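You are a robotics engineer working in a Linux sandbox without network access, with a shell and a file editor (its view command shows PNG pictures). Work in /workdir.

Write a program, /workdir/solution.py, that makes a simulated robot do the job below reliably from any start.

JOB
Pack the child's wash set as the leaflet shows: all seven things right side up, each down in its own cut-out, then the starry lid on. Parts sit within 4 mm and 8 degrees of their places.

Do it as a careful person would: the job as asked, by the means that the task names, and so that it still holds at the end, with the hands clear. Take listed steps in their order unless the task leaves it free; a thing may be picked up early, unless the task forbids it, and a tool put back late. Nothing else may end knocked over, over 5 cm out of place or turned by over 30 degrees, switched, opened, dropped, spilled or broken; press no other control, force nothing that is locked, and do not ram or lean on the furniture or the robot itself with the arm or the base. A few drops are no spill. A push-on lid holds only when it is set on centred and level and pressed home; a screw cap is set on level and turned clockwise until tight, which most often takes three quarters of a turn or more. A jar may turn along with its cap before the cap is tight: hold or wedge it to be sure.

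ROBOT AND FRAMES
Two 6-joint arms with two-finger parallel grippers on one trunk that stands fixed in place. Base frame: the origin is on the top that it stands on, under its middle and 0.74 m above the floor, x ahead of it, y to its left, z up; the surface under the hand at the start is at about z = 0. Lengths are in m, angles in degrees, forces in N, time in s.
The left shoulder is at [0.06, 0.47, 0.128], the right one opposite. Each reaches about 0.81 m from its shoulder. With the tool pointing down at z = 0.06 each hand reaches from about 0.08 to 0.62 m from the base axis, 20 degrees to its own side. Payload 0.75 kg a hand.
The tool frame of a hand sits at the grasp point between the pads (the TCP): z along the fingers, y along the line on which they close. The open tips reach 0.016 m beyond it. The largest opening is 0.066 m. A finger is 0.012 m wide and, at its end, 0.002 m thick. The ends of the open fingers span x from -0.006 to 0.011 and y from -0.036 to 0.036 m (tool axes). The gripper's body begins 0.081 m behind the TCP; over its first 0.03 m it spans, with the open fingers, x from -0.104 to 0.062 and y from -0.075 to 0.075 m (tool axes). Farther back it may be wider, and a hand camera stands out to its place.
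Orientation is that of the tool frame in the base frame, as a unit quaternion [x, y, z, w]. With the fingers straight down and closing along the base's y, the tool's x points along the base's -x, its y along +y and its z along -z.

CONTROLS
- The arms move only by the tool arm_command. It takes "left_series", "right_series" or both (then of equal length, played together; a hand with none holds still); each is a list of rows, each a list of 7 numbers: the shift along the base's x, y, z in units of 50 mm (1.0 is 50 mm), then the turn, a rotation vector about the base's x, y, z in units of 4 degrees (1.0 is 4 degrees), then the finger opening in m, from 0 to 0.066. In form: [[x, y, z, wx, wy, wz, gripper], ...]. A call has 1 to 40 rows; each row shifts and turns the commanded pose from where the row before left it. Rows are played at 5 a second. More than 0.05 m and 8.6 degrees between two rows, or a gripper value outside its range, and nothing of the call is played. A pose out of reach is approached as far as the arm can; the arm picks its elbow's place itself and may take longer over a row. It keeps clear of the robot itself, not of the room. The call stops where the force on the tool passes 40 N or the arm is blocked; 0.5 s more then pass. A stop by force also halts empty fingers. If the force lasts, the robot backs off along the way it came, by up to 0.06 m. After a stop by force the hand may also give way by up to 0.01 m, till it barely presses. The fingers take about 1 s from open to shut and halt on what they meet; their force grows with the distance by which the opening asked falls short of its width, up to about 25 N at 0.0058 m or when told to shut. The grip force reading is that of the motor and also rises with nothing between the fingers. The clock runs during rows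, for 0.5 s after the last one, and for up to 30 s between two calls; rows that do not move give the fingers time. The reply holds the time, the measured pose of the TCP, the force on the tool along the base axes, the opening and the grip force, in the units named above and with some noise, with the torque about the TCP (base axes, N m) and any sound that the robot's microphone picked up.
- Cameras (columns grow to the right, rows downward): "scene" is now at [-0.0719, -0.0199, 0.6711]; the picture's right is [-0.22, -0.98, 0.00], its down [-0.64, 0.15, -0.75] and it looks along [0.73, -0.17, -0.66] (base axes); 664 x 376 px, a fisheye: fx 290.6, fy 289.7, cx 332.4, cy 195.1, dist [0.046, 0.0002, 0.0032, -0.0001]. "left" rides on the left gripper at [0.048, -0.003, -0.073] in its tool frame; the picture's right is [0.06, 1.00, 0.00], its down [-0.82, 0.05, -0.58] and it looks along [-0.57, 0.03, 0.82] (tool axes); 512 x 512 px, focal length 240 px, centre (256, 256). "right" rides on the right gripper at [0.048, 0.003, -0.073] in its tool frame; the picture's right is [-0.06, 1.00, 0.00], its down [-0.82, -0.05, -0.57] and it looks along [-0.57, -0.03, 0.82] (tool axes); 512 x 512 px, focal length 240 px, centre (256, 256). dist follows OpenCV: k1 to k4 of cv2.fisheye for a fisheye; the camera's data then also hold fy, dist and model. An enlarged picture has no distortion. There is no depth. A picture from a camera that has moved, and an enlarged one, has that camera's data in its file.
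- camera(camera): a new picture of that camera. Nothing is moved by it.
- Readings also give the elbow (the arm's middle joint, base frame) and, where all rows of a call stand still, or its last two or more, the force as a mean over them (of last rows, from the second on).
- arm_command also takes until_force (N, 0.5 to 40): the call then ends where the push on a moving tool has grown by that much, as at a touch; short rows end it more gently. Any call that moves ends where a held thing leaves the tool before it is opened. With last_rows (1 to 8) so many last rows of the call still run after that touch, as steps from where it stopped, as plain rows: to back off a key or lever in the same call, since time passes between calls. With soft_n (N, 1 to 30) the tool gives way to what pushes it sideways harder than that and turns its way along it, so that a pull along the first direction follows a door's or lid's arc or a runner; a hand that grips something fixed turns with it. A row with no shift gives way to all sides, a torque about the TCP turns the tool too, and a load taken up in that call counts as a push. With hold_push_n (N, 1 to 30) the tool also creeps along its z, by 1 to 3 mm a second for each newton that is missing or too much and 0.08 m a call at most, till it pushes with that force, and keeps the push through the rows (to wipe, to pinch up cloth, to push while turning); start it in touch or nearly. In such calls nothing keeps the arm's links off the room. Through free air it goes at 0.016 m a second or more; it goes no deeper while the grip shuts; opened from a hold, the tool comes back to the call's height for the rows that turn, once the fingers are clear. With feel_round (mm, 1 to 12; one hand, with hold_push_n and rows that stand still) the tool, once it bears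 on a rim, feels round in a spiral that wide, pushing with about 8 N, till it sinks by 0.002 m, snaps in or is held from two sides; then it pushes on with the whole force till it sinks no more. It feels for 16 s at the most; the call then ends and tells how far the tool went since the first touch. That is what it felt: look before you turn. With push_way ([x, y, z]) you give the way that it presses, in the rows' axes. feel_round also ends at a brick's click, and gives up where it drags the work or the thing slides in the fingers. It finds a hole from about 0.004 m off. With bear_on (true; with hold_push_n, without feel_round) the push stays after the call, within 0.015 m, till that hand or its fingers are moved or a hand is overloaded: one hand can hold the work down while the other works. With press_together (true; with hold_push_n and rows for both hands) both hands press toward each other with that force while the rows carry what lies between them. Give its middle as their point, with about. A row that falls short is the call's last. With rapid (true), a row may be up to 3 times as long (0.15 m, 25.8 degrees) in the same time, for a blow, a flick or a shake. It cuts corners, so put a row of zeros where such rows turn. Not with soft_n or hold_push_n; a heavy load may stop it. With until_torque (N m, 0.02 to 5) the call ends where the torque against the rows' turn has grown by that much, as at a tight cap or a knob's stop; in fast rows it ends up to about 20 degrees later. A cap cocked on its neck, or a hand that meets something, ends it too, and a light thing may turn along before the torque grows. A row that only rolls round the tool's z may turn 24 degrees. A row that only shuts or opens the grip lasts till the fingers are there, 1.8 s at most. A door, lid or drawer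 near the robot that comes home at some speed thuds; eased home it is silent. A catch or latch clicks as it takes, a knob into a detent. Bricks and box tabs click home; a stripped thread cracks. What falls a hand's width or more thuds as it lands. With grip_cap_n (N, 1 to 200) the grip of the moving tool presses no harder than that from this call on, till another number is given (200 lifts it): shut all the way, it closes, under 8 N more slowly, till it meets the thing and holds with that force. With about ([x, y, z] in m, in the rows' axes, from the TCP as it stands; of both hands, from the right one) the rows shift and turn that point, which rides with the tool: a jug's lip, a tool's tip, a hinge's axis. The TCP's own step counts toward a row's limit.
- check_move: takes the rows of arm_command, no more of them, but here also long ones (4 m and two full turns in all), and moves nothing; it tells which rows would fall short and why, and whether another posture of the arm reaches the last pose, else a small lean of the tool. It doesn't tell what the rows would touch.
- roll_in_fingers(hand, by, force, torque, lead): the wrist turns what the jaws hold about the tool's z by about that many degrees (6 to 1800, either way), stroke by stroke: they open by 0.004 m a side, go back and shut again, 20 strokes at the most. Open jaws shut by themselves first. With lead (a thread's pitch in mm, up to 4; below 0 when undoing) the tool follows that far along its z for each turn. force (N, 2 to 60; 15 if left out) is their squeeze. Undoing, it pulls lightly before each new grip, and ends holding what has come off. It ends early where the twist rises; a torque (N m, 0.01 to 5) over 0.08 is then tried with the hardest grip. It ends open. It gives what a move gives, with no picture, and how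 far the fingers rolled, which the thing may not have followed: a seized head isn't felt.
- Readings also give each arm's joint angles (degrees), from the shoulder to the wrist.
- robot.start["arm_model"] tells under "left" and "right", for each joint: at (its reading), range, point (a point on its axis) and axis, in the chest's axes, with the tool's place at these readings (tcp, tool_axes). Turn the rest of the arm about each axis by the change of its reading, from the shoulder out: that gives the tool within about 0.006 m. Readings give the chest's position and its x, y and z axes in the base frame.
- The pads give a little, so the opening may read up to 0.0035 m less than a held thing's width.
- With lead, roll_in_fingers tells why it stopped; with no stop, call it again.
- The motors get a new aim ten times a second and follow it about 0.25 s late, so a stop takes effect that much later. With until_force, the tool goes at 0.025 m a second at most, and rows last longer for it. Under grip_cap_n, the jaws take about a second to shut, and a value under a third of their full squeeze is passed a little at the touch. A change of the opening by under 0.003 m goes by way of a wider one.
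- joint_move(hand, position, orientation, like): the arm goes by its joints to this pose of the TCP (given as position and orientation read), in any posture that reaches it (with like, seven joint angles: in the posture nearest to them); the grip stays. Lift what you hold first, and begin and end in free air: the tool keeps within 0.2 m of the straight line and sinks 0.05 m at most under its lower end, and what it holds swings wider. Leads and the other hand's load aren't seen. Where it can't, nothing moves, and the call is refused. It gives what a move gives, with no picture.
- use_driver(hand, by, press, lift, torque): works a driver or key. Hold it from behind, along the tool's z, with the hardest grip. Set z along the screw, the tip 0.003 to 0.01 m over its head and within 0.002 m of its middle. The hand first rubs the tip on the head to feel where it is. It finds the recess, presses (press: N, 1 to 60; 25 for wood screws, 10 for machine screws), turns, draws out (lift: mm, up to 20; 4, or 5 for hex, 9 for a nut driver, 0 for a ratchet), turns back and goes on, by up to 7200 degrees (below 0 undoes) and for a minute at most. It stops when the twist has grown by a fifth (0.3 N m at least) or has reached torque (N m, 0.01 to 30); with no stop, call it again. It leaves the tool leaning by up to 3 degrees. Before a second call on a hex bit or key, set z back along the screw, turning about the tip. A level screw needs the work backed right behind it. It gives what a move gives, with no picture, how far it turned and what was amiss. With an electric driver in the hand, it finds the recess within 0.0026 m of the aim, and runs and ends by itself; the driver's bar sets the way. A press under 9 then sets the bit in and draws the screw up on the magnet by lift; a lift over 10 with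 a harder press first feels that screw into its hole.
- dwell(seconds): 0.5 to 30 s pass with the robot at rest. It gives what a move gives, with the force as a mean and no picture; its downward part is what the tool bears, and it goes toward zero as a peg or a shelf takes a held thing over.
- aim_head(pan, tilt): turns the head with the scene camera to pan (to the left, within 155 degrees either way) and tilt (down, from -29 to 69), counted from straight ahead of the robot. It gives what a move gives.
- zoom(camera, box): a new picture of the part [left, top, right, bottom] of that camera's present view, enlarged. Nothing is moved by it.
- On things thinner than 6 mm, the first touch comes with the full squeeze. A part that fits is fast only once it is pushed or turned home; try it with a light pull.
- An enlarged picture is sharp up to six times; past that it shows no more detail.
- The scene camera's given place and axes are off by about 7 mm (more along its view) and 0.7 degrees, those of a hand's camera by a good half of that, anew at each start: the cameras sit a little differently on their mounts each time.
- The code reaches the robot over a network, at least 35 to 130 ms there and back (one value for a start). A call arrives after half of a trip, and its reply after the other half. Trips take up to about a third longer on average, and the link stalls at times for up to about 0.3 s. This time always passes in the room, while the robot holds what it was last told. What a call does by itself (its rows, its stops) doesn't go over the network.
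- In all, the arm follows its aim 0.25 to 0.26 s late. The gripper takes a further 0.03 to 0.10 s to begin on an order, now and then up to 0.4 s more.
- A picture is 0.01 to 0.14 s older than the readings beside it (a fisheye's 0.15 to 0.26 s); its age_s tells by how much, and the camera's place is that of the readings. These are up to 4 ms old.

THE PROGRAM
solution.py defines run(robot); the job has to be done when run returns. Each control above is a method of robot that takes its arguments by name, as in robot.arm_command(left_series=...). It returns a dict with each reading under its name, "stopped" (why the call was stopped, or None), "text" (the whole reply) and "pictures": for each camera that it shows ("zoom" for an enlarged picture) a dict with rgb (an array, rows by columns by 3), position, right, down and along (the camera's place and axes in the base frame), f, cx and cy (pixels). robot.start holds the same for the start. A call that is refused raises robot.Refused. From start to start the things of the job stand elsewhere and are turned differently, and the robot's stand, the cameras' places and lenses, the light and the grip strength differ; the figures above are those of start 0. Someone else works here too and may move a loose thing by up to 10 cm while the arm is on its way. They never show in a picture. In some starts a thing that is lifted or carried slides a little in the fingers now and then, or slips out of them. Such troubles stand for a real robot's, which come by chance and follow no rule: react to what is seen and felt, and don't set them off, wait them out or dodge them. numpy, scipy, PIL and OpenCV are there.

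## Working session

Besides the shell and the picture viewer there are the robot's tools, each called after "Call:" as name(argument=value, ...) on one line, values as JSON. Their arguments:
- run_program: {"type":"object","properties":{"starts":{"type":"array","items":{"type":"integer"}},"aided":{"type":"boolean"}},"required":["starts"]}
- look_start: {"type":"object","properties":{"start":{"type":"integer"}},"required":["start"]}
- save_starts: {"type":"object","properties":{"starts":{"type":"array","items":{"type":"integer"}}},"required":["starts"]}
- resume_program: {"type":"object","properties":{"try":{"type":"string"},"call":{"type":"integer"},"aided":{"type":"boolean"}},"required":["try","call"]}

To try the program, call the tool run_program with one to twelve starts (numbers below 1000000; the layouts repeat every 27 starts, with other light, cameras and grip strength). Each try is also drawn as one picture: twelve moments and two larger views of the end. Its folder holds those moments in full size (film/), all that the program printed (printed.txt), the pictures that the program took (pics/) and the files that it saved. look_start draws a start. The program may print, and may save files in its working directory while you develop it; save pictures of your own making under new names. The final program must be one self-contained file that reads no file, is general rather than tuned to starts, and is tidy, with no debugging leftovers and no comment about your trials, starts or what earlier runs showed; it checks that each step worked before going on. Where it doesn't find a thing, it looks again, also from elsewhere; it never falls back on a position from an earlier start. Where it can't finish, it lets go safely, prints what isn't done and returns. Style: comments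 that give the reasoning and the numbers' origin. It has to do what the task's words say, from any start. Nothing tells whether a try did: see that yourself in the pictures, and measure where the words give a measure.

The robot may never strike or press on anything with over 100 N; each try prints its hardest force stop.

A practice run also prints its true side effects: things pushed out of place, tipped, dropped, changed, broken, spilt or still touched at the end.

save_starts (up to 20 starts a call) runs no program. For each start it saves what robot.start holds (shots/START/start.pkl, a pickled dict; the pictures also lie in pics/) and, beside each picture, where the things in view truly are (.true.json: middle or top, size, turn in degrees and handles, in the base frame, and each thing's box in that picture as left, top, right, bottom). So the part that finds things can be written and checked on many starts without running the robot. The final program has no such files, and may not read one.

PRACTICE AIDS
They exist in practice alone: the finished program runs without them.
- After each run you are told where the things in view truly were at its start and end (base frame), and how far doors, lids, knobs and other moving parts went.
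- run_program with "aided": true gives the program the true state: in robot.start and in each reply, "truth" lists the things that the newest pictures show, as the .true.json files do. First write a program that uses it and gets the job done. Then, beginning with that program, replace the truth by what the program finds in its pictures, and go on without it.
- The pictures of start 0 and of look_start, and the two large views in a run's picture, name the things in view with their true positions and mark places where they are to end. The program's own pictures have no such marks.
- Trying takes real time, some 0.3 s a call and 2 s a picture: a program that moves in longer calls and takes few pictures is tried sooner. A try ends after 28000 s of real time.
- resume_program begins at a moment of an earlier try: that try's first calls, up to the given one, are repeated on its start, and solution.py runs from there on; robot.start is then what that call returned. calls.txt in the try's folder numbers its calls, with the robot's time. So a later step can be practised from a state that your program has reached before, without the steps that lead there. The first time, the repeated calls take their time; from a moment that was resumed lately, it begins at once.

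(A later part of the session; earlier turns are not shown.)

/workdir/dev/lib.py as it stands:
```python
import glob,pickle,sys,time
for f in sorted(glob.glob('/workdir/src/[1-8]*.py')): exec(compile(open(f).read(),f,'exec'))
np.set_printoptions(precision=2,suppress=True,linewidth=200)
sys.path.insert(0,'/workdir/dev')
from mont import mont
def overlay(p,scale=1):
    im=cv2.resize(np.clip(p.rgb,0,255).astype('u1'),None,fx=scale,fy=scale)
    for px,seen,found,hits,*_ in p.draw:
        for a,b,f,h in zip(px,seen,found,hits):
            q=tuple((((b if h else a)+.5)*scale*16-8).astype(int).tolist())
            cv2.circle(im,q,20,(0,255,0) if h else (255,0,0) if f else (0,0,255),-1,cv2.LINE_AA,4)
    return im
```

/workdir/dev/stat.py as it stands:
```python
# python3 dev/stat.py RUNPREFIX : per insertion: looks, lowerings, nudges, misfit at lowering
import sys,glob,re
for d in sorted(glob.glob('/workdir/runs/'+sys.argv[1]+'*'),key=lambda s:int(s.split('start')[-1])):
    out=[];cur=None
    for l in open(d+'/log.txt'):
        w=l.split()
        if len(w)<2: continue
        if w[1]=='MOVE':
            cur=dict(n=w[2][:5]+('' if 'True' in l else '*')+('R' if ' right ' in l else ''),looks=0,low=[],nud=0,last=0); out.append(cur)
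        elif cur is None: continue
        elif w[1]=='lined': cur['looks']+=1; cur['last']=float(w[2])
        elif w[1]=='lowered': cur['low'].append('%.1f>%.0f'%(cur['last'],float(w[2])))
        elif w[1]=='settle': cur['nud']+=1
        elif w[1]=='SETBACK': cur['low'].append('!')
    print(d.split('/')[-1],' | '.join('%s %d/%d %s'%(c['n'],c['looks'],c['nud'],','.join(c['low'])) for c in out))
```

```bash
cd /workdir && python3 dev/stat.py 015; grep -h -E "seat|box close" runs/015_start*/log.txt; grep -v -E "settle|search" runs/015_start0/log.txt | sed -n '/MOVE bath/,/MOVE lid/p' | cut -c1-170
```

```text
015_start0 tooth 7/26 0.9>3 | balm* 0/4  | balmR 4/14 1.1>2 | tooth 4/13 0.9>3 | shamp* 0/6  | shampR 4/11 0.5>3 | soap 5/14 0.6>3 | cream 4/16 1.1>2 | bathR 4/11 0.9>4,! | bathR 0/0  | lidR 3/8 0.4>8
015_start10 tooth 2/5 0.5>1 | balmR 4/16 0.3>2 | tooth* 0/4  | toothR 2/9 0.6>1 | shamp* 0/6  | shampR 6/20 1.0>2 | soap* 0/4  | soapR 3/10 0.2>2 | cream* 0/5  | creamR 2/8 0.3>2 | bath* 0/6  | bathR 4/14 0.5>4 | lidR 4/12 1.0>5
015_start11 tooth 12/26 0.4>11,0.6>8,0.5>11,0.5>8,0.7>2 | balm 4/14 0.9>1 | tooth 4/16 0.6>4 | shamp 4/17 0.9>2 | soap 0/2 ! | soap 0/0 ! | soap 3/13 0.8>3 | cream 3/9 0.8>-0 | bath 4/12 0.8>2 | lidR 2/8 0.8>3
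  93.6 seat toothbrush carton 0.97 98 [-0.1 1.0 -0.7 -0.2 -0.2 0.1]
 165.5 seat balm tin 0.92 33 [-0.2 0.3 -1.8 0.0 0.3 -0.9]
 203.5 seat tooth gel carton 0.91 99 [0.3 0.6 -0.9 0.0 -0.3 -0.3]
 279.0 seat shampoo 0.98 145 [-1.7 -0.1 -0.9 2.4 1.0 -0.1]
 317.6 seat soap carton 0.93 97 [-0.4 0.3 -2.7 -0.5 -1.0 0.2]
 357.0 seat cream tin 0.89 32 [-2.5 0.3 0.9 -0.5 1.2 -0.5]
 392.4 seat bath boat 0.98 111 [-6.6 -0.2 -1.4 0.8 -0.5 -0.1]
 409.1 seat bath boat 0.98 119 [-1.0 -0.2 -1.2 0.1 -0.4 0.1]
 413.8 box close 0.95 327 [0.1 0.0 0.2 -0.1 0.2 0.2]
 413.8 seat toothbrush carton 0.45 90 [0.8 2.6 0.4 2.0 0.9 -0.7]
 413.8 seat balm tin 0.92 33 [0.1 0.8 -0.7 -1.2 -0.1 0.0]
 413.8 seat tooth gel carton 0.66 142 [-0.1 0.6 -0.7 -0.5 0.3 0.1]
 413.8 seat shampoo 0.69 105 [-0.7 -0.2 -2.2 -1.3 0.1 0.1]
 413.8 seat soap carton 0.92 110 [-1.4 0.3 -0.5 -0.0 -0.6 -0.3]
 413.8 seat cream tin 0.97 35 [-1.5 -1.2 -1.3 -0.6 0.2 0.1]
 413.8 seat bath boat 0.69 61 [-0.8 -0.3 -1.1 -0.6 0.3 0.2]
 444.5 lid seat [-1.8 0.6 1.1 -0.0 -0.1 -0.1]
  72.1 seat toothbrush carton 0.88 95 [-0.2 -1.0 -0.9 0.2 -0.1 -0.1]
 113.9 seat balm tin 0.81 29 [-0.4 -0.0 -1.6 -0.8 -0.0 0.5]
 183.9 seat tooth gel carton 1.00 92 [-1.0 0.6 -0.9 -0.2 -0.4 -0.2]
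 262.0 seat shampoo 0.85 108 [-0.3 0.0 -2.4 -1.0 0.0 -0.1]
 327.4 seat soap carton 0.84 87 [0.6 1.8 -2.1 0.5 0.2 0.0]
 390.2 seat cream tin 0.89 32 [0.3 -1.3 -1.4 0.2 -0.0 0.7]
 465.3 seat bath boat 0.90 95 [1.5 0.3 -1.6 0.5 1.3 -0.6]
 469.6 box close 0.81 284 [0.0 -0.0 0.8 0.1 0.1 -0.0]
 469.6 seat toothbrush carton 0.75 79 [0.4 -0.8 -0.3 0.8 0.1 -0.5]
 469.6 seat balm tin 0.86 31 [-0.0 -0.3 -0.8 0.4 -0.5 0.1]
 469.6 seat tooth gel carton 0.66 90 [-0.9 0.5 -1.2 -0.7 -0.4 -0.3]
 469.6 seat shampoo 0.63 106 [1.2 0.2 -2.9 1.3 1.4 -0.4]
 469.6 seat soap carton 0.80 88 [1.2 1.7 -1.1 0.1 -0.1 -0.1]
 469.6 seat cream tin 0.97 35 [0.5 -1.5 -1.0 -0.2 0.5 0.0]
 469.6 seat bath boat 0.69 74 [1.1 0.5 -0.6 0.2 0.1 -0.7]
 503.9 lid seat [0.9 1.5 0.6 0.2 0.0 0.0]
 100.6 seat toothbrush carton 0.91 110 [0.3 1.4 -2.0 -0.9 -0.5 -0.0]
 141.3 seat balm tin 0.92 33 [1.2 -1.2 -1.3 -0.3 0.1 0.1]
 184.6 seat tooth gel carton 0.85 78 [0.9 0.7 -0.3 -0.7 -0.9 0.1]
 227.7 seat shampoo 1.00 127 [-0.7 0.4 -1.1 1.1 -1.7 0.1]
 309.2 seat soap carton 0.83 86 [-2.0 -1.5 -1.9 0.1 0.7 -0.1]
 343.2 seat cream tin 0.92 33 [0.6 0.2 -1.1 0.7 0.1 0.1]
 379.4 seat bath boat 0.78 80 [0.4 0.6 -2.3 -0.2 -0.3 -0.6]
 385.3 box close 1.00 377 [0.2 -0.7 2.8 -0.4 0.2 0.1]
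 385.3 seat toothbrush carton 0.57 150 [-0.3 0.6 -0.5 -1.5 0.2 0.1]
 385.3 seat balm tin 0.86 31 [1.3 -0.4 -0.4 0.2 -0.2 0.0]
 385.3 seat tooth gel carton 0.68 146 [1.3 0.6 -0.7 -1.3 -0.1 0.2]
 385.3 seat shampoo 0.72 110 [0.3 -0.4 -0.9 -1.4 -1.6 -1.0]
 385.3 seat soap carton 0.69 107 [-1.4 -1.8 0.0 -2.2 -0.8 -0.3]
 385.3 seat cream tin 0.83 30 [0.2 0.6 -0.5 0.4 0.6 -0.1]
 385.3 seat bath boat 0.71 80 [-0.7 0.3 -1.2 0.1 -0.3 -0.4]
 416.4 lid seat [-1.2 -0.5 0.3 -0.1 -0.1 -0.1]
 362.1 MOVE bath boat right 0.14 True lean 0.10 opening 54 goal [367.2 -139.4 5.0 0.0 0.0 -86.2]
 362.1 travel right [195.0 -10.3 93.1] via None gap 41.84 of 8 rows 22
 368.9 sight bath boat 0.88 1.00 121 [1.6 -0.7 -1.1 0.7 -1.2 -0.7]
 370.5 track bath boat 0.99 112 [-0.4 -0.2 -0.4 -0.7 -0.0 -0.3]
 372.0 track bath boat 0.90 95 [-1.4 0.9 0.6 0.2 -0.3 -0.3]
 373.4 gripped bath boat 34.90 [-0.4 0.4 1.3 0.2 -0.5 -0.3]
 375.2 held bath boat 0.81 70 [-0.3 0.0 1.7 0.0 -0.1 0.1] sd [0.1 0.1 0.2 0.2 0.3 0.1] 34.90
 375.2 travel right [366.7 -130.8 90.1] via None gap 14.75 of 8 rows 9
 377.9 held bath boat 0.82 67 [-0.1 -0.0 -0.4 -0.1 0.1 -0.0] sd [0.2 0.2 0.3 0.4 0.5 0.2] 34.90
 377.9 box sight 0.00 0.84 136 [0.2 2.2 0.1 0.7 -0.1 -0.7]
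 377.9   lined 1.34 [0.0 0.9 46.6 -0.5 0.3 0.8]
 381.4 held bath boat 0.83 69 [0.1 -0.0 -0.1 0.0 -0.3 0.0] sd [0.2 0.1 0.3 0.3 0.4 0.2] 34.90
 381.4 box 0.77 89 [0.2 -0.3 -0.2 0.0 0.1 -0.5] sd [0.2 0.2 0.4 0.2 0.2 0.1]
 381.4   lined 0.81 [-0.1 0.6 3.1 -0.4 -0.2 0.3]
 382.6 held bath boat 0.82 68 [-0.0 0.0 -0.1 0.0 0.0 -0.0] sd [0.2 0.1 0.3 0.3 0.4 0.2] 34.90
 382.6 box 0.75 85 [-0.1 0.2 0.2 0.1 -0.2 -0.0] sd [0.2 0.2 0.4 0.2 0.2 0.1]
 382.6   lined 1.01 [0.8 0.9 -1.0 -0.5 -0.3 0.2]
 386.6 held bath boat 0.78 65 [0.0 -0.0 -0.0 -0.0 -0.1 -0.0] sd [0.2 0.1 0.3 0.3 0.4 0.2] 34.90
 386.6 box 0.76 83 [0.3 0.1 0.2 -0.1 -0.0 0.1] sd [0.2 0.2 0.3 0.2 0.2 0.1]
 386.6   lined 0.95 [-0.3 0.9 -1.5 -0.5 -0.4 0.1]
 388.4 held bath boat 0.84 69 [0.0 0.0 0.1 0.1 -0.1 0.0] sd [0.1 0.1 0.3 0.3 0.4 0.2] 34.90
 388.4 box 0.87 86 [-0.4 -0.3 -0.4 0.1 0.0 -0.1] sd [0.1 0.2 0.2 0.1 0.1 0.1]
 388.4   lowered 4.09 [-0.8 1.3 2.9 -1.1 -1.5 0.1] [-7.8, -8.6, 4.3]
 392.4 box sight 0.54 0.73 124 [1.7 4.5 1.6 -0.5 0.8 1.6]
 392.4 seat bath boat 0.98 111 [-6.6 -0.2 -1.4 0.8 -0.5 -0.1]
 392.4 SETBACK the bath boat isn't down in its place
 392.4 travel right [300.0 -420.0 300.0] via None gap 30.42 of 8 rows 16
 396.7 MOVE bath boat right 0.66 True lean 1.15 opening 44 goal [373.9 -136.7 5.0 0.0 0.0 -85.0]
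 396.7 travel right [374.3 -127.0 93.5] via None gap 27.03 of 8 rows 16
 409.1 sight bath boat 0.86 0.96 116 [-1.3 1.5 -1.5 1.8 -1.2 -1.0]
 409.1 box sight 0.00 0.75 131 [-0.1 2.1 0.4 0.6 -0.1 -0.6]
 409.1 seat bath boat 0.98 119 [-1.0 -0.2 -1.2 0.1 -0.4 0.1]
 409.1 travel right [300.0 -420.0 300.0] via None gap 32.15 of 8 rows 16
 413.8 box close 0.95 327 [0.1 0.0 0.2 -0.1 0.2 0.2]
 413.8 seat toothbrush carton 0.45 90 [0.8 2.6 0.4 2.0 0.9 -0.7]
 413.8 seat balm tin 0.92 33 [0.1 0.8 -0.7 -1.2 -0.1 0.0]
 413.8 seat tooth gel carton 0.66 142 [-0.1 0.6 -0.7 -0.5 0.3 0.1]
 413.8 seat shampoo 0.69 105 [-0.7 -0.2 -2.2 -1.3 0.1 0.1]
 413.8 seat soap carton 0.92 110 [-1.4 0.3 -0.5 -0.0 -0.6 -0.3]
 413.8 seat cream tin 0.97 35 [-1.5 -1.2 -1.3 -0.6 0.2 0.1]
 413.8 seat bath boat 0.69 61 [-0.8 -0.3 -1.1 -0.6 0.3 0.2]
 413.8 MOVE lid right 0.16 True lean 7.71 opening 47 goal [422.1 -55.4 30.2 0.1 0.3 -84.8]
```

```bash
cd /workdir && grep -v -E "settle" runs/015_start11/log.txt | sed -n '/MOVE soap/,/gripped soap/p' | cut -c1-170; grep -h down runs/015_start10/log.txt | head -30; cat dev/v.py
```

```text
 233.2 MOVE soap carton left 0.18 True lean 0.29 opening 62 goal [232.2 58.9 5.0 -0.0 -0.0 -92.4]
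 233.2 travel left [495.6 410.5 93.2] via None gap 34.02 of 8 rows 11
 238.7 sight soap carton 0.84 0.54 56 [-6.0 3.4 -2.6 0.8 -3.0 -1.2]
 241.6 track soap carton 0.32 33 [1.2 0.8 -2.0 0.9 -0.2 0.1]
 241.6 SETBACK I lost sight of the soap carton
 243.2 travel left [300.0 380.0 300.0] via None gap 32.75 of 8 rows 12
 246.5 search box 0.85 0.96 504 [280.8 -25.1 1.3] -92.35 tilt 0.31
 246.5 search lid 0.64 0.89 306 [312.3 -341.4 10.4] -77.97 tilt 0.48
 246.5 search soap carton 0.66 0.77 144 [494.6 412.9 11.9] -61.02 tilt 0.28
 246.5 search cream tin 0.87 1.00 36 [205.5 249.4 11.9] 0.46 tilt 0.02
 246.5 search bath boat 0.82 0.76 81 [380.1 195.6 12.3] -46.46 tilt 0.10
 246.5 MOVE soap carton left 0.26 True lean 0.28 opening 62 goal [232.2 58.9 5.0 0.0 0.0 87.7]
 246.5 travel left [493.3 415.0 93.2] via None gap 33.78 of 8 rows 20
 253.3 sight soap carton None
 253.3 SETBACK the soap carton isn't where it was
 253.3 travel left [300.0 380.0 300.0] via None gap 32.75 of 8 rows 20
 258.5 search box 0.85 0.96 505 [280.8 -25.1 1.3] -92.35 tilt 0.31
 258.5 search lid 0.64 0.89 306 [312.3 -341.4 10.4] -77.96 tilt 0.49
 258.5 search soap carton 0.71 0.78 120 [493.9 412.6 13.6] 118.60 tilt 0.70
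 258.5 search cream tin 0.87 1.00 36 [205.5 249.4 11.9] 0.38 tilt 0.02
 258.5 search bath boat 0.75 0.75 80 [380.1 195.6 12.3] -46.81 tilt 0.05
 258.5 MOVE soap carton left 1.16 True lean 0.70 opening 62 goal [232.2 58.9 5.0 0.0 0.0 87.7]
 258.5 travel left [495.7 410.5 93.4] via None gap 34.59 of 8 rows 11
 280.4 sight soap carton 0.79 0.86 89 [5.9 -12.8 -5.2 -3.3 -1.1 -0.3]
 282.4 track soap carton 0.85 88 [-1.6 2.2 0.1 0.1 -0.0 -0.1]
 283.7 track soap carton 0.81 84 [-0.8 1.1 0.1 0.0 0.1 -0.0]
 289.2 gripped soap carton 43.10 [-0.1 -1.1 0.0 -0.2 0.0 0.2]
 138.6   down 8.00 -0.86
 139.8   down 2.00 -0.34
 141.0   down -4.00 4.37
 208.6   down 8.00 0.07
 209.7   down 2.00 1.57
 210.9   down -4.00 3.78
 287.9   down 8.00 0.49
 289.1   down 2.00 -0.51
 290.3   down -4.00 4.39
 351.0   down 8.00 -2.35
 352.0   down 2.00 2.74
 353.4   down -4.00 6.44
 417.7   down 8.00 -1.14
 418.9   down 2.00 -0.54
 420.1   down -4.00 4.85
# python3 dev/v.py RUN size cols  t1 t2 ... (times) or i12 (index)
import sys
exec(open('/workdir/dev/runlib.py').read())
r=Run(sys.argv[1]); size=int(sys.argv[2]); cols=int(sys.argv[3]); idx=[]
for a in sys.argv[4:]:
    if a[0]=='i': idx.append(int(a[1:]))
    else:
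        f=r.at(float(a))
        if not f:
            f=[max(q['index'] for q in r.fits if q['t']<float(a))+1]
        idx+=f
mont([r.show(i,2 if size>600 else 1) for i in idx],min(cols,len(idx)),size,labels=idx); print(idx)
```

```bash
cd /workdir && cat dev/runlib.py; python3 dev/v.py 015_start11 512 3 238.7 241.6 253.3 280.4; cp tmp/a.png tmp/b.png; python3 dev/v.py 015_start0 700 2 392.4 409.1; grep -v -E "settle|search" runs/015_start11/log.txt | sed -n '/gripped toothbrush/,/seat toothbrush/p' | cut -c1-150
```

```text
exec(open('/workdir/dev/lib.py').read())
import json,os
from PIL import Image
class Run:
    def __init__(s,name):
        s.dir=sorted(glob.glob('/workdir/runs/'+name+'*'))[-1]
        d=pickle.load(open(s.dir+'/fits.pkl','rb')); s.fits,s.moves=d[:2]; s.locates=d[2] if len(d)>2 else []
        s.files=[f for f in sorted(glob.glob(s.dir+'/pics/*.png'),key=lambda f:int(os.path.basename(f).split('_')[0])) if not os.path.basename(f).startswith('000_')]
    def data(s,i):
        f=s.files[i]; j=json.load(open(f[:-4]+'.json')); j['rgb']=np.array(Image.open(f).convert('RGB')); return j
    def picture(s,rec):
        j=s.data(rec['index']); p=Picture(j,rec['place'],rec['gain']); p.draw=[]
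        p.hidden=cv2.imdecode(rec['hidden'],0); return p
    def shape(s,rec):
        n=rec['name']
        if n=='box': return Box({t:o for t,o in CUT_OUTS.items() if t.name in rec['cuts']})
        if n=='fingers': return Fingers(40)
        return [t for t in THINGS+[LID] if t.name==n][0]
    def show(s,i,scale=1,hid=False):
        recs=[r for r in s.fits if r['index']==i]
        if not recs: return s.data(i)['rgb']
        p=s.picture(recs[0]); last={}
        for r in recs:
            if r['name'] not in last or r['share']>last[r['name']]['share']: last[r['name']]=r
        p.draw=[r['draw'] for r in last.values()]
        if hid: p.rgb[cv2.imdecode(recs[-1]['hidden'],0)>0]*=0.6
        return overlay(p,scale)
    def at(s,t,name=None):
        return sorted({r['index'] for r in s.fits+s.locates if abs(r['t']-t)<0.06 and (name is None or r['name']==name)})
[75, 76, 79, 84]
[114, 118, 119]
  51.6 gripped toothbrush carton 20.60 [0.1 -0.6 -1.0 0.2 0.1 0.1]
  53.4 held toothbrush carton 0.86 89 [-0.5 -2.0 3.7 -5.2 -0.5 -0.6] sd [0.2 0.6 0.4 1.7 0.3 0.1] 20.60
  53.4 travel left [342.9 40.1 92.0] via [300.0 200.0 92.0] gap 15.84 of 8 rows 22
  58.8 held toothbrush carton 0.79 85 [0.3 0.0 -0.0 -0.2 -0.8 0.1] sd [0.2 0.5 0.4 1.3 0.3 0.1] 20.60
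  58.8 box sight 0.00 0.79 149 [-1.2 2.6 -0.4 0.2 0.3 0.1]
  58.8   lined 2.44 [0.8 -2.1 45.7 -0.4 -0.6 -0.2]
  63.5 held toothbrush carton 0.73 79 [0.0 -0.0 -0.0 -0.1 0.0 -0.0] sd [0.2 0.3 0.5 0.7 0.4 0.1] 20.60
  63.5 box 0.68 98 [0.2 -0.1 -0.1 -0.1 0.0 -0.0] sd [0.1 0.1 0.2 0.1 0.1 0.1]
  63.5   lined 1.37 [-0.2 -1.1 2.6 -0.5 -0.7 -0.2]
  67.7 held toothbrush carton 0.80 86 [-0.1 -0.0 0.2 -0.1 0.1 0.0] sd [0.2 0.3 0.4 0.7 0.2 0.1] 20.60
  67.7 box 0.68 99 [0.1 0.0 0.1 0.0 -0.0 -0.0] sd [0.4 0.1 0.2 0.2 0.1 0.1]
  67.7   lined 1.27 [-1.0 -1.3 -1.1 -0.6 -0.1 0.0]
  69.9 held toothbrush carton 0.80 86 [-0.0 -0.0 -0.1 -0.0 0.1 0.1] sd [0.2 0.3 0.3 0.7 0.2 0.1] 20.60
  69.9 box 0.73 110 [0.2 -0.2 0.1 -0.1 -0.0 -0.0] sd [0.3 0.1 0.2 0.2 0.1 0.1]
  69.9   lined 0.39 [0.0 -0.2 -0.3 -0.2 -0.1 0.2]
  71.7 held toothbrush carton 0.74 81 [1.0 0.0 0.9 -0.0 -1.9 0.1] sd [0.2 0.3 0.4 0.7 0.2 0.1] 20.60
  71.7 box 0.80 114 [1.0 0.5 -0.5 -0.1 -0.1 -0.2] sd [1.3 0.1 0.2 0.2 0.1 0.1]
  71.7   lowered 11.22 [0.9 0.3 9.0 -0.1 -1.6 0.4] [-4.9, 9.6, 7.3]
  73.0 held toothbrush carton 0.80 86 [-0.2 0.0 -0.3 -0.1 0.3 0.1] sd [0.1 0.3 0.4 0.7 0.2 0.1] 20.60
  73.0 box 0.80 123 [0.5 0.3 0.2 0.0 0.1 0.0] sd [0.1 0.1 0.1 0.2 0.1 0.1]
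  73.0   lined 0.60 [-0.2 -0.1 -2.6 -0.0 -1.4 0.4]
  74.6 held toothbrush carton 0.75 81 [-0.2 -0.1 -0.0 -0.1 0.3 -0.0] sd [0.1 0.3 0.3 0.7 0.2 0.1] 20.60
  74.6 box 0.85 120 [1.4 0.8 -0.3 -0.1 -0.0 -0.0] sd [0.5 0.1 0.2 0.2 0.1 0.1]
  74.6   lowered 8.48 [-0.3 -0.2 7.6 -0.0 -0.6 -0.0] [-5.9, 8.9, 6.3]
  76.0 held toothbrush carton 0.76 82 [-0.1 -0.0 0.0 -0.0 0.1 0.0] sd [0.1 0.3 0.4 0.7 0.2 0.1] 20.60
  76.0 box 0.88 127 [-0.1 0.2 0.4 0.1 0.0 0.0] sd [0.4 0.1 0.2 0.2 0.1 0.1]
  76.0   lined 1.17 [-1.2 -0.9 -4.2 -0.1 -0.6 0.1]
  80.5 held toothbrush carton 0.77 83 [-0.0 -0.0 -0.0 -0.0 0.0 0.0] sd [0.1 0.3 0.3 0.7 0.2 0.1] 20.60
  80.5 box 0.85 128 [-0.2 -0.2 -0.1 -0.0 -0.0 -0.0] sd [0.1 0.1 0.1 0.1 0.1 0.1]
  80.5   lined 0.52 [-0.5 -0.3 0.1 0.3 -0.7 0.1]
  82.4 held toothbrush carton 0.77 84 [0.5 -0.1 0.6 -0.0 -1.1 -0.1] sd [0.1 0.3 0.3 0.7 0.2 0.1] 20.60
  82.4 box 0.87 123 [2.8 2.2 0.1 0.0 -0.0 -0.3] sd [1.2 0.1 0.2 0.2 0.1 0.1]
  82.4   lowered 11.06 [0.9 0.2 8.9 0.1 -1.5 0.2] [-6.9, 10.9, 6.1]
  83.6 held toothbrush carton 0.77 84 [0.0 -0.0 0.0 -0.1 -0.1 -0.0] sd [0.1 0.3 0.3 0.7 0.2 0.1] 20.60
  83.6 box 0.86 123 [0.7 0.3 -0.0 -0.0 0.0 -0.1] sd [0.4 0.1 0.2 0.2 0.1 0.1]
  83.6   lined 0.91 [-0.5 -0.6 -4.3 -0.0 -1.5 0.2]
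  84.9 held toothbrush carton 0.77 84 [-0.1 0.0 -0.2 -0.0 0.2 0.1] sd [0.1 0.3 0.3 0.7 0.2 0.1] 20.60
  84.9 box 0.87 127 [0.5 -0.0 -0.2 -0.1 -0.0 -0.0] sd [0.3 0.1 0.1 0.1 0.1 0.0]
  84.9   lined 1.15 [-0.1 -0.9 -1.4 -0.0 0.4 -0.2]
  88.2 held toothbrush carton 0.79 86 [0.0 -0.0 0.1 -0.1 -0.1 -0.0] sd [0.1 0.3 0.3 0.7 0.2 0.1] 20.60
  88.2 box 0.86 132 [-0.2 0.1 0.2 0.0 -0.1 0.0] sd [0.3 0.1 0.1 0.2 0.1 0.0]
  88.2   lined 0.46 [0.3 -0.3 0.7 0.1 0.2 0.1]
  90.1 held toothbrush carton 0.79 86 [0.6 -0.1 0.6 -0.1 -1.0 -0.2] sd [0.1 0.3 0.3 0.7 0.2 0.1] 20.40
  90.1 box 0.87 122 [2.2 1.7 -0.5 -0.1 -0.0 -0.4] sd [1.2 0.1 0.2 0.2 0.1 0.1]
  90.1   lowered 8.03 [1.0 -0.2 7.5 0.1 -0.4 0.2] [-6.6, 9.0, 6.3]
  91.6 held toothbrush carton 0.85 94 [1.1 0.1 -0.2 0.2 -0.0 -0.1] sd [0.1 0.3 0.3 0.7 0.2 0.1] 20.40
  91.6 box 0.85 123 [0.6 0.5 0.4 0.1 0.0 0.0] sd [0.4 0.1 0.2 0.2 0.1 0.1]
  91.6   lined 1.92 [1.9 -0.8 -1.9 0.3 -0.8 0.1]
  95.9 held toothbrush carton 0.85 93 [0.1 0.1 -0.1 0.1 -0.0 0.0] sd [0.1 0.3 0.3 0.7 0.2 0.1] 20.40
  95.9 box 0.86 127 [-0.1 -0.1 0.3 0.0 0.0 0.0] sd [0.3 0.1 0.1 0.1 0.1 0.0]
  95.9   lined 0.68 [-0.7 -0.6 -1.6 0.5 -1.0 0.1]
  97.8 held toothbrush carton 0.84 92 [-0.1 0.1 -0.0 0.2 0.3 0.0] sd [0.1 0.3 0.3 0.7 0.2 0.1] 20.40
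  97.8 box 0.85 112 [0.8 0.9 -0.6 0.1 0.0 -0.0] sd [1.3 0.1 0.2 0.2 0.1 0.1]
  97.8   lowered 1.72 [-0.4 -0.4 1.5 0.2 -0.1 -0.0] [-4.4, 5.6, 1.9]
 100.6 box sight 0.00 0.89 228 [-0.5 -0.5 0.6 0.0 -0.0 0.1]
 100.6 seat toothbrush carton 0.91 110 [0.3 1.4 -2.0 -0.9 -0.5 -0.0]
```

View /workdir/tmp/b.png

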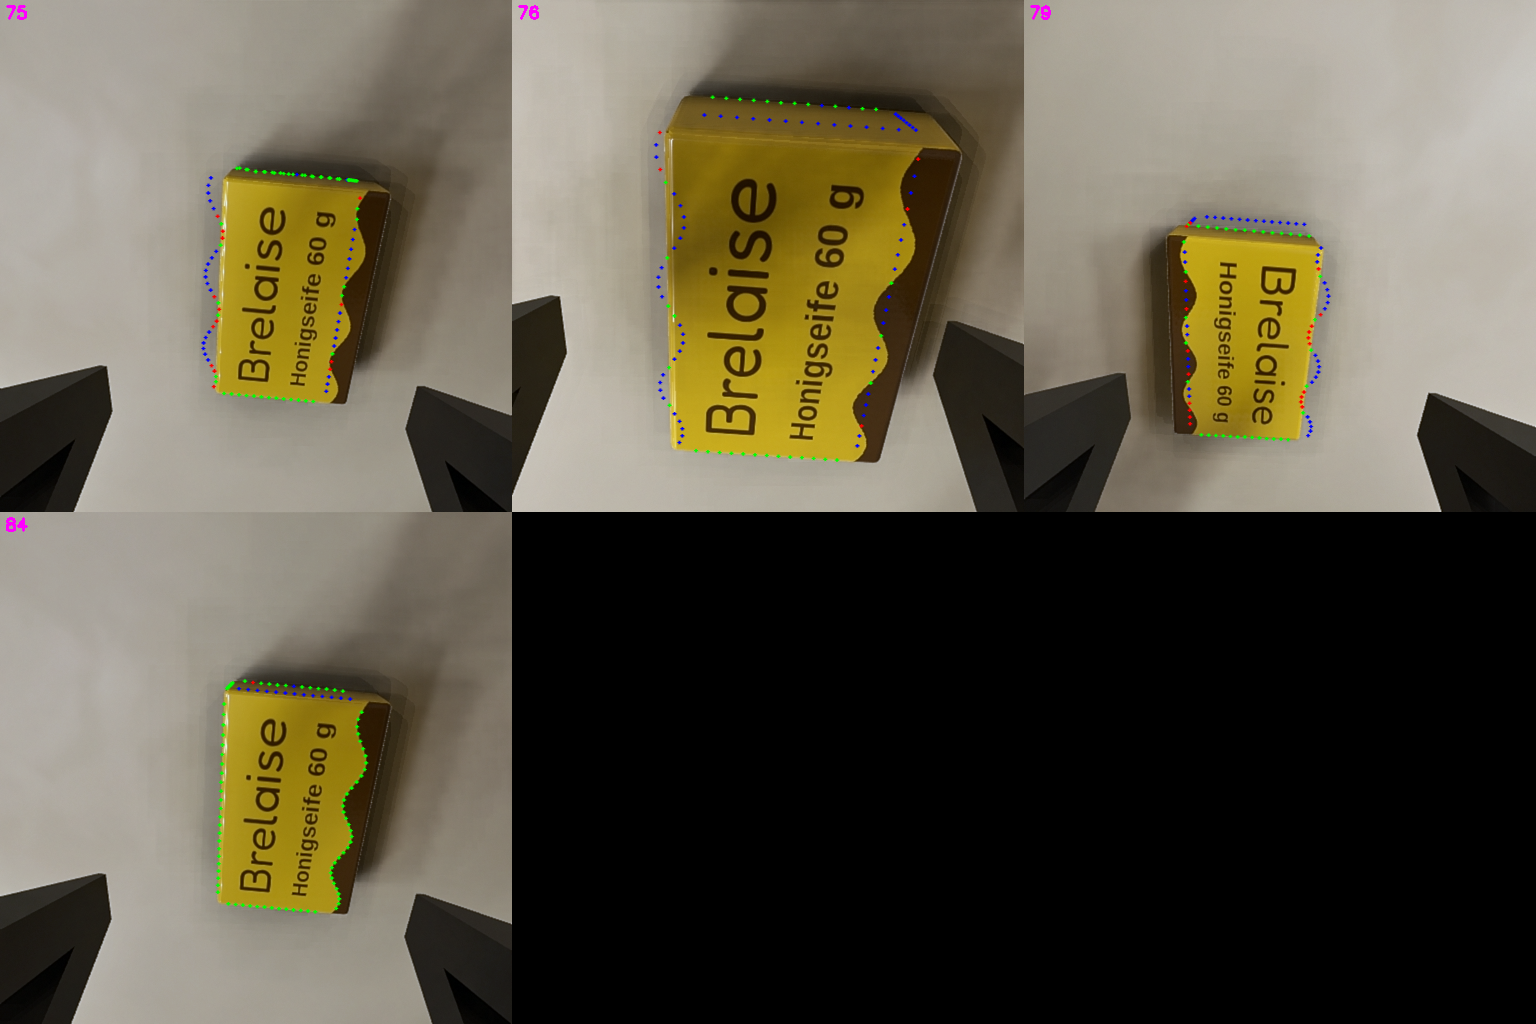

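View /workdir/tmp/a.png

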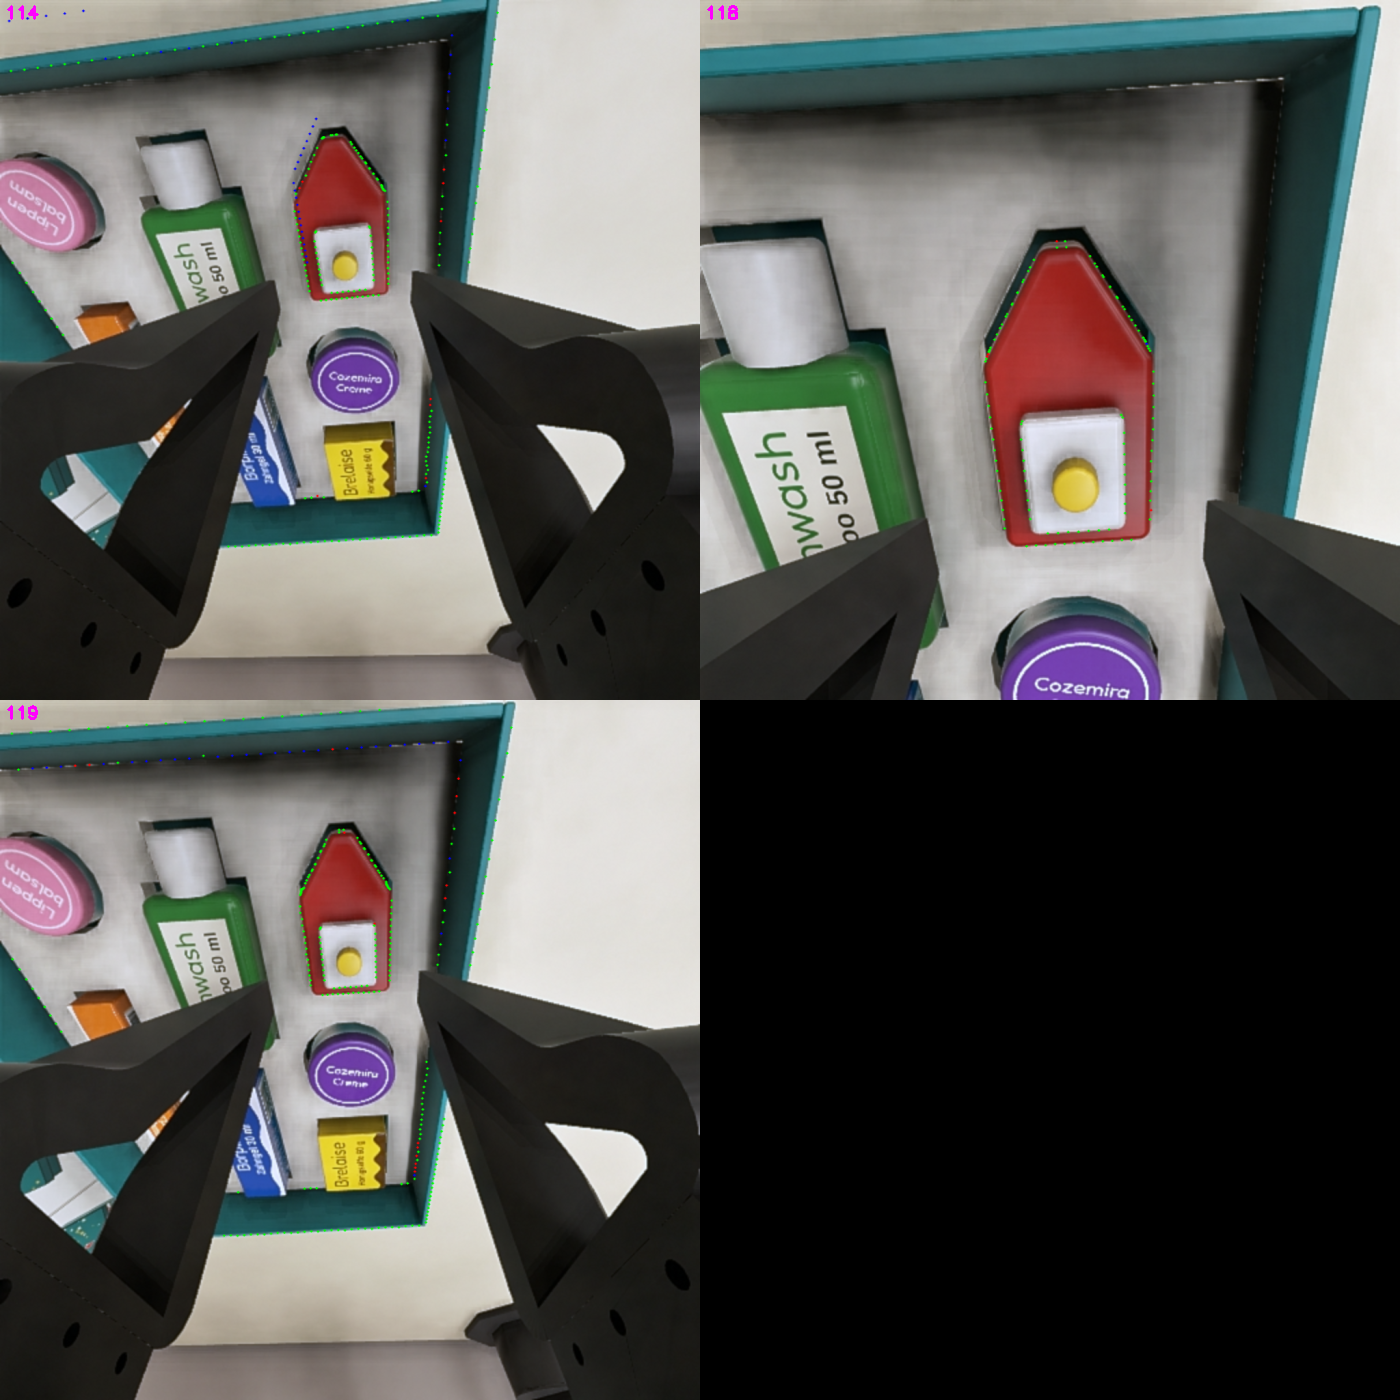

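```bash
cd /workdir && grep -h -A1 "gripped" runs/015_start*/log.txt runs/011_start*/log.txt | grep -E "held (toothb|tooth gel|soap)" | awk '{$1="";$2="";print}' | cut -d']' -f1 | sort | awk '{printf "%s | ", $0; if (NR%2==0) print ""}'; python3 dev/v.py 015_start11 760 2 52.6 51.6 53.4 69.9 71.7 | tail -1
```

```text
  soap carton 0.86 80 [-0.2 -0.0 0.9 -0.1 0.0 0.4 |   soap carton 0.86 80 [-1.7 0.0 2.0 0.3 0.6 0.2 | 
  soap carton 0.86 82 [1.0 -0.0 0.3 0.4 -0.2 -0.0 |   soap carton 0.86 83 [0.2 -0.2 1.3 -0.5 0.2 -0.3 | 
  soap carton 0.87 89 [-0.4 0.0 0.1 0.2 0.1 0.0 |   soap carton 0.87 91 [0.5 0.2 0.4 0.5 -0.2 0.4 | 
  soap carton 0.87 92 [-0.0 -0.0 0.0 0.2 0.1 0.2 |   soap carton 0.88 91 [0.1 -0.0 -0.4 0.0 -0.2 0.1 | 
  soap carton 0.88 92 [-0.2 -0.0 0.8 0.1 -0.1 0.4 |   soap carton 0.88 93 [-0.3 0.0 0.6 0.3 0.1 -0.0 | 
  soap carton 0.88 94 [-0.3 0.0 -0.1 -0.1 0.2 -0.2 |   soap carton 0.88 94 [0.7 -0.1 -0.1 0.1 0.2 -0.0 | 
  soap carton 0.94 85 [-0.9 0.1 0.6 0.2 0.4 -0.1 |   soap carton 1.00 91 [0.0 -0.1 -0.2 0.1 -0.1 -0.1 | 
  tooth gel carton 0.91 71 [0.1 -0.0 0.5 0.4 0.0 -0.1 |   tooth gel carton 0.91 86 [0.2 0.0 0.2 0.1 -0.1 0.4 | 
  tooth gel carton 0.92 90 [0.0 0.1 0.4 0.4 0.0 0.3 |   tooth gel carton 0.92 97 [0.6 0.1 0.8 0.1 -0.2 0.1 | 
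  tooth gel carton 0.96 74 [0.0 -0.1 0.0 0.1 -0.0 -0.1 |   tooth gel carton 0.96 75 [-0.9 -0.1 -0.2 -0.1 0.1 0.1 | 
  tooth gel carton 0.99 77 [0.0 -0.3 0.2 -0.3 -0.0 0.0 |   tooth gel carton 1.00 70 [0.5 -0.1 0.0 -0.1 0.3 0.1 | 
  tooth gel carton 1.00 77 [1.3 -0.4 -0.3 -0.7 -0.6 0.2 |   tooth gel carton 1.00 78 [-0.7 -0.1 1.0 -0.3 0.1 -0.1 | 
  tooth gel carton 1.00 79 [-0.2 0.1 0.3 0.3 -0.7 0.1 |   tooth gel carton 1.00 79 [0.2 -0.2 -0.6 0.0 -0.3 -0.1 | 
  tooth gel carton 1.00 80 [-0.3 -0.2 1.0 -0.2 0.1 0.1 |   tooth gel carton 1.00 81 [-0.2 -0.2 0.1 -0.2 0.0 0.4 | 
  tooth gel carton 1.00 81 [-0.4 -0.1 0.4 0.1 0.1 0.1 |   tooth gel carton 1.00 82 [-0.0 -0.2 0.3 -0.3 -0.0 -0.1 | 
  toothbrush carton 0.86 89 [-0.5 -2.0 3.7 -5.2 -0.5 -0.6 |   toothbrush carton 0.95 109 [-5.7 -0.1 -11.7 0.4 14.9 -0.4 | 
  toothbrush carton 0.96 91 [-0.1 -0.8 -0.3 -1.9 -0.3 -0.5 |   toothbrush carton 0.96 91 [0.1 -0.4 0.0 -1.0 0.4 -0.2 | 
  toothbrush carton 0.98 88 [0.1 -0.2 -1.0 -0.4 0.5 -0.2 |   toothbrush carton 0.99 93 [-0.4 -0.6 -0.3 -0.7 -0.6 -0.4 | 
  toothbrush carton 0.99 95 [-0.3 -0.9 -1.0 -2.0 0.7 0.4 |   toothbrush carton 0.99 97 [-0.7 -0.7 -0.1 -1.9 0.1 -0.2 | 
  toothbrush carton 1.00 100 [-0.7 -0.6 -0.3 -0.7 0.3 0.7 |   toothbrush carton 1.00 104 [-0.5 -0.2 0.0 -0.1 0.0 0.1 | 
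  toothbrush carton 1.00 88 [-0.4 -0.4 -0.7 -0.8 0.4 -0.0 |   toothbrush carton 1.00 89 [-0.2 -0.0 -1.0 -0.4 0.3 -0.5 | 
  toothbrush carton 1.00 91 [1.4 -0.0 -0.5 -0.2 -0.3 0.0 |   toothbrush carton 1.00 93 [1.2 -0.2 0.3 -0.6 0.4 -0.2 | 
  toothbrush carton 1.00 96 [-0.4 -0.7 -0.5 -0.5 1.0 1.3 | [18, 18, 18, 22, 23]
```

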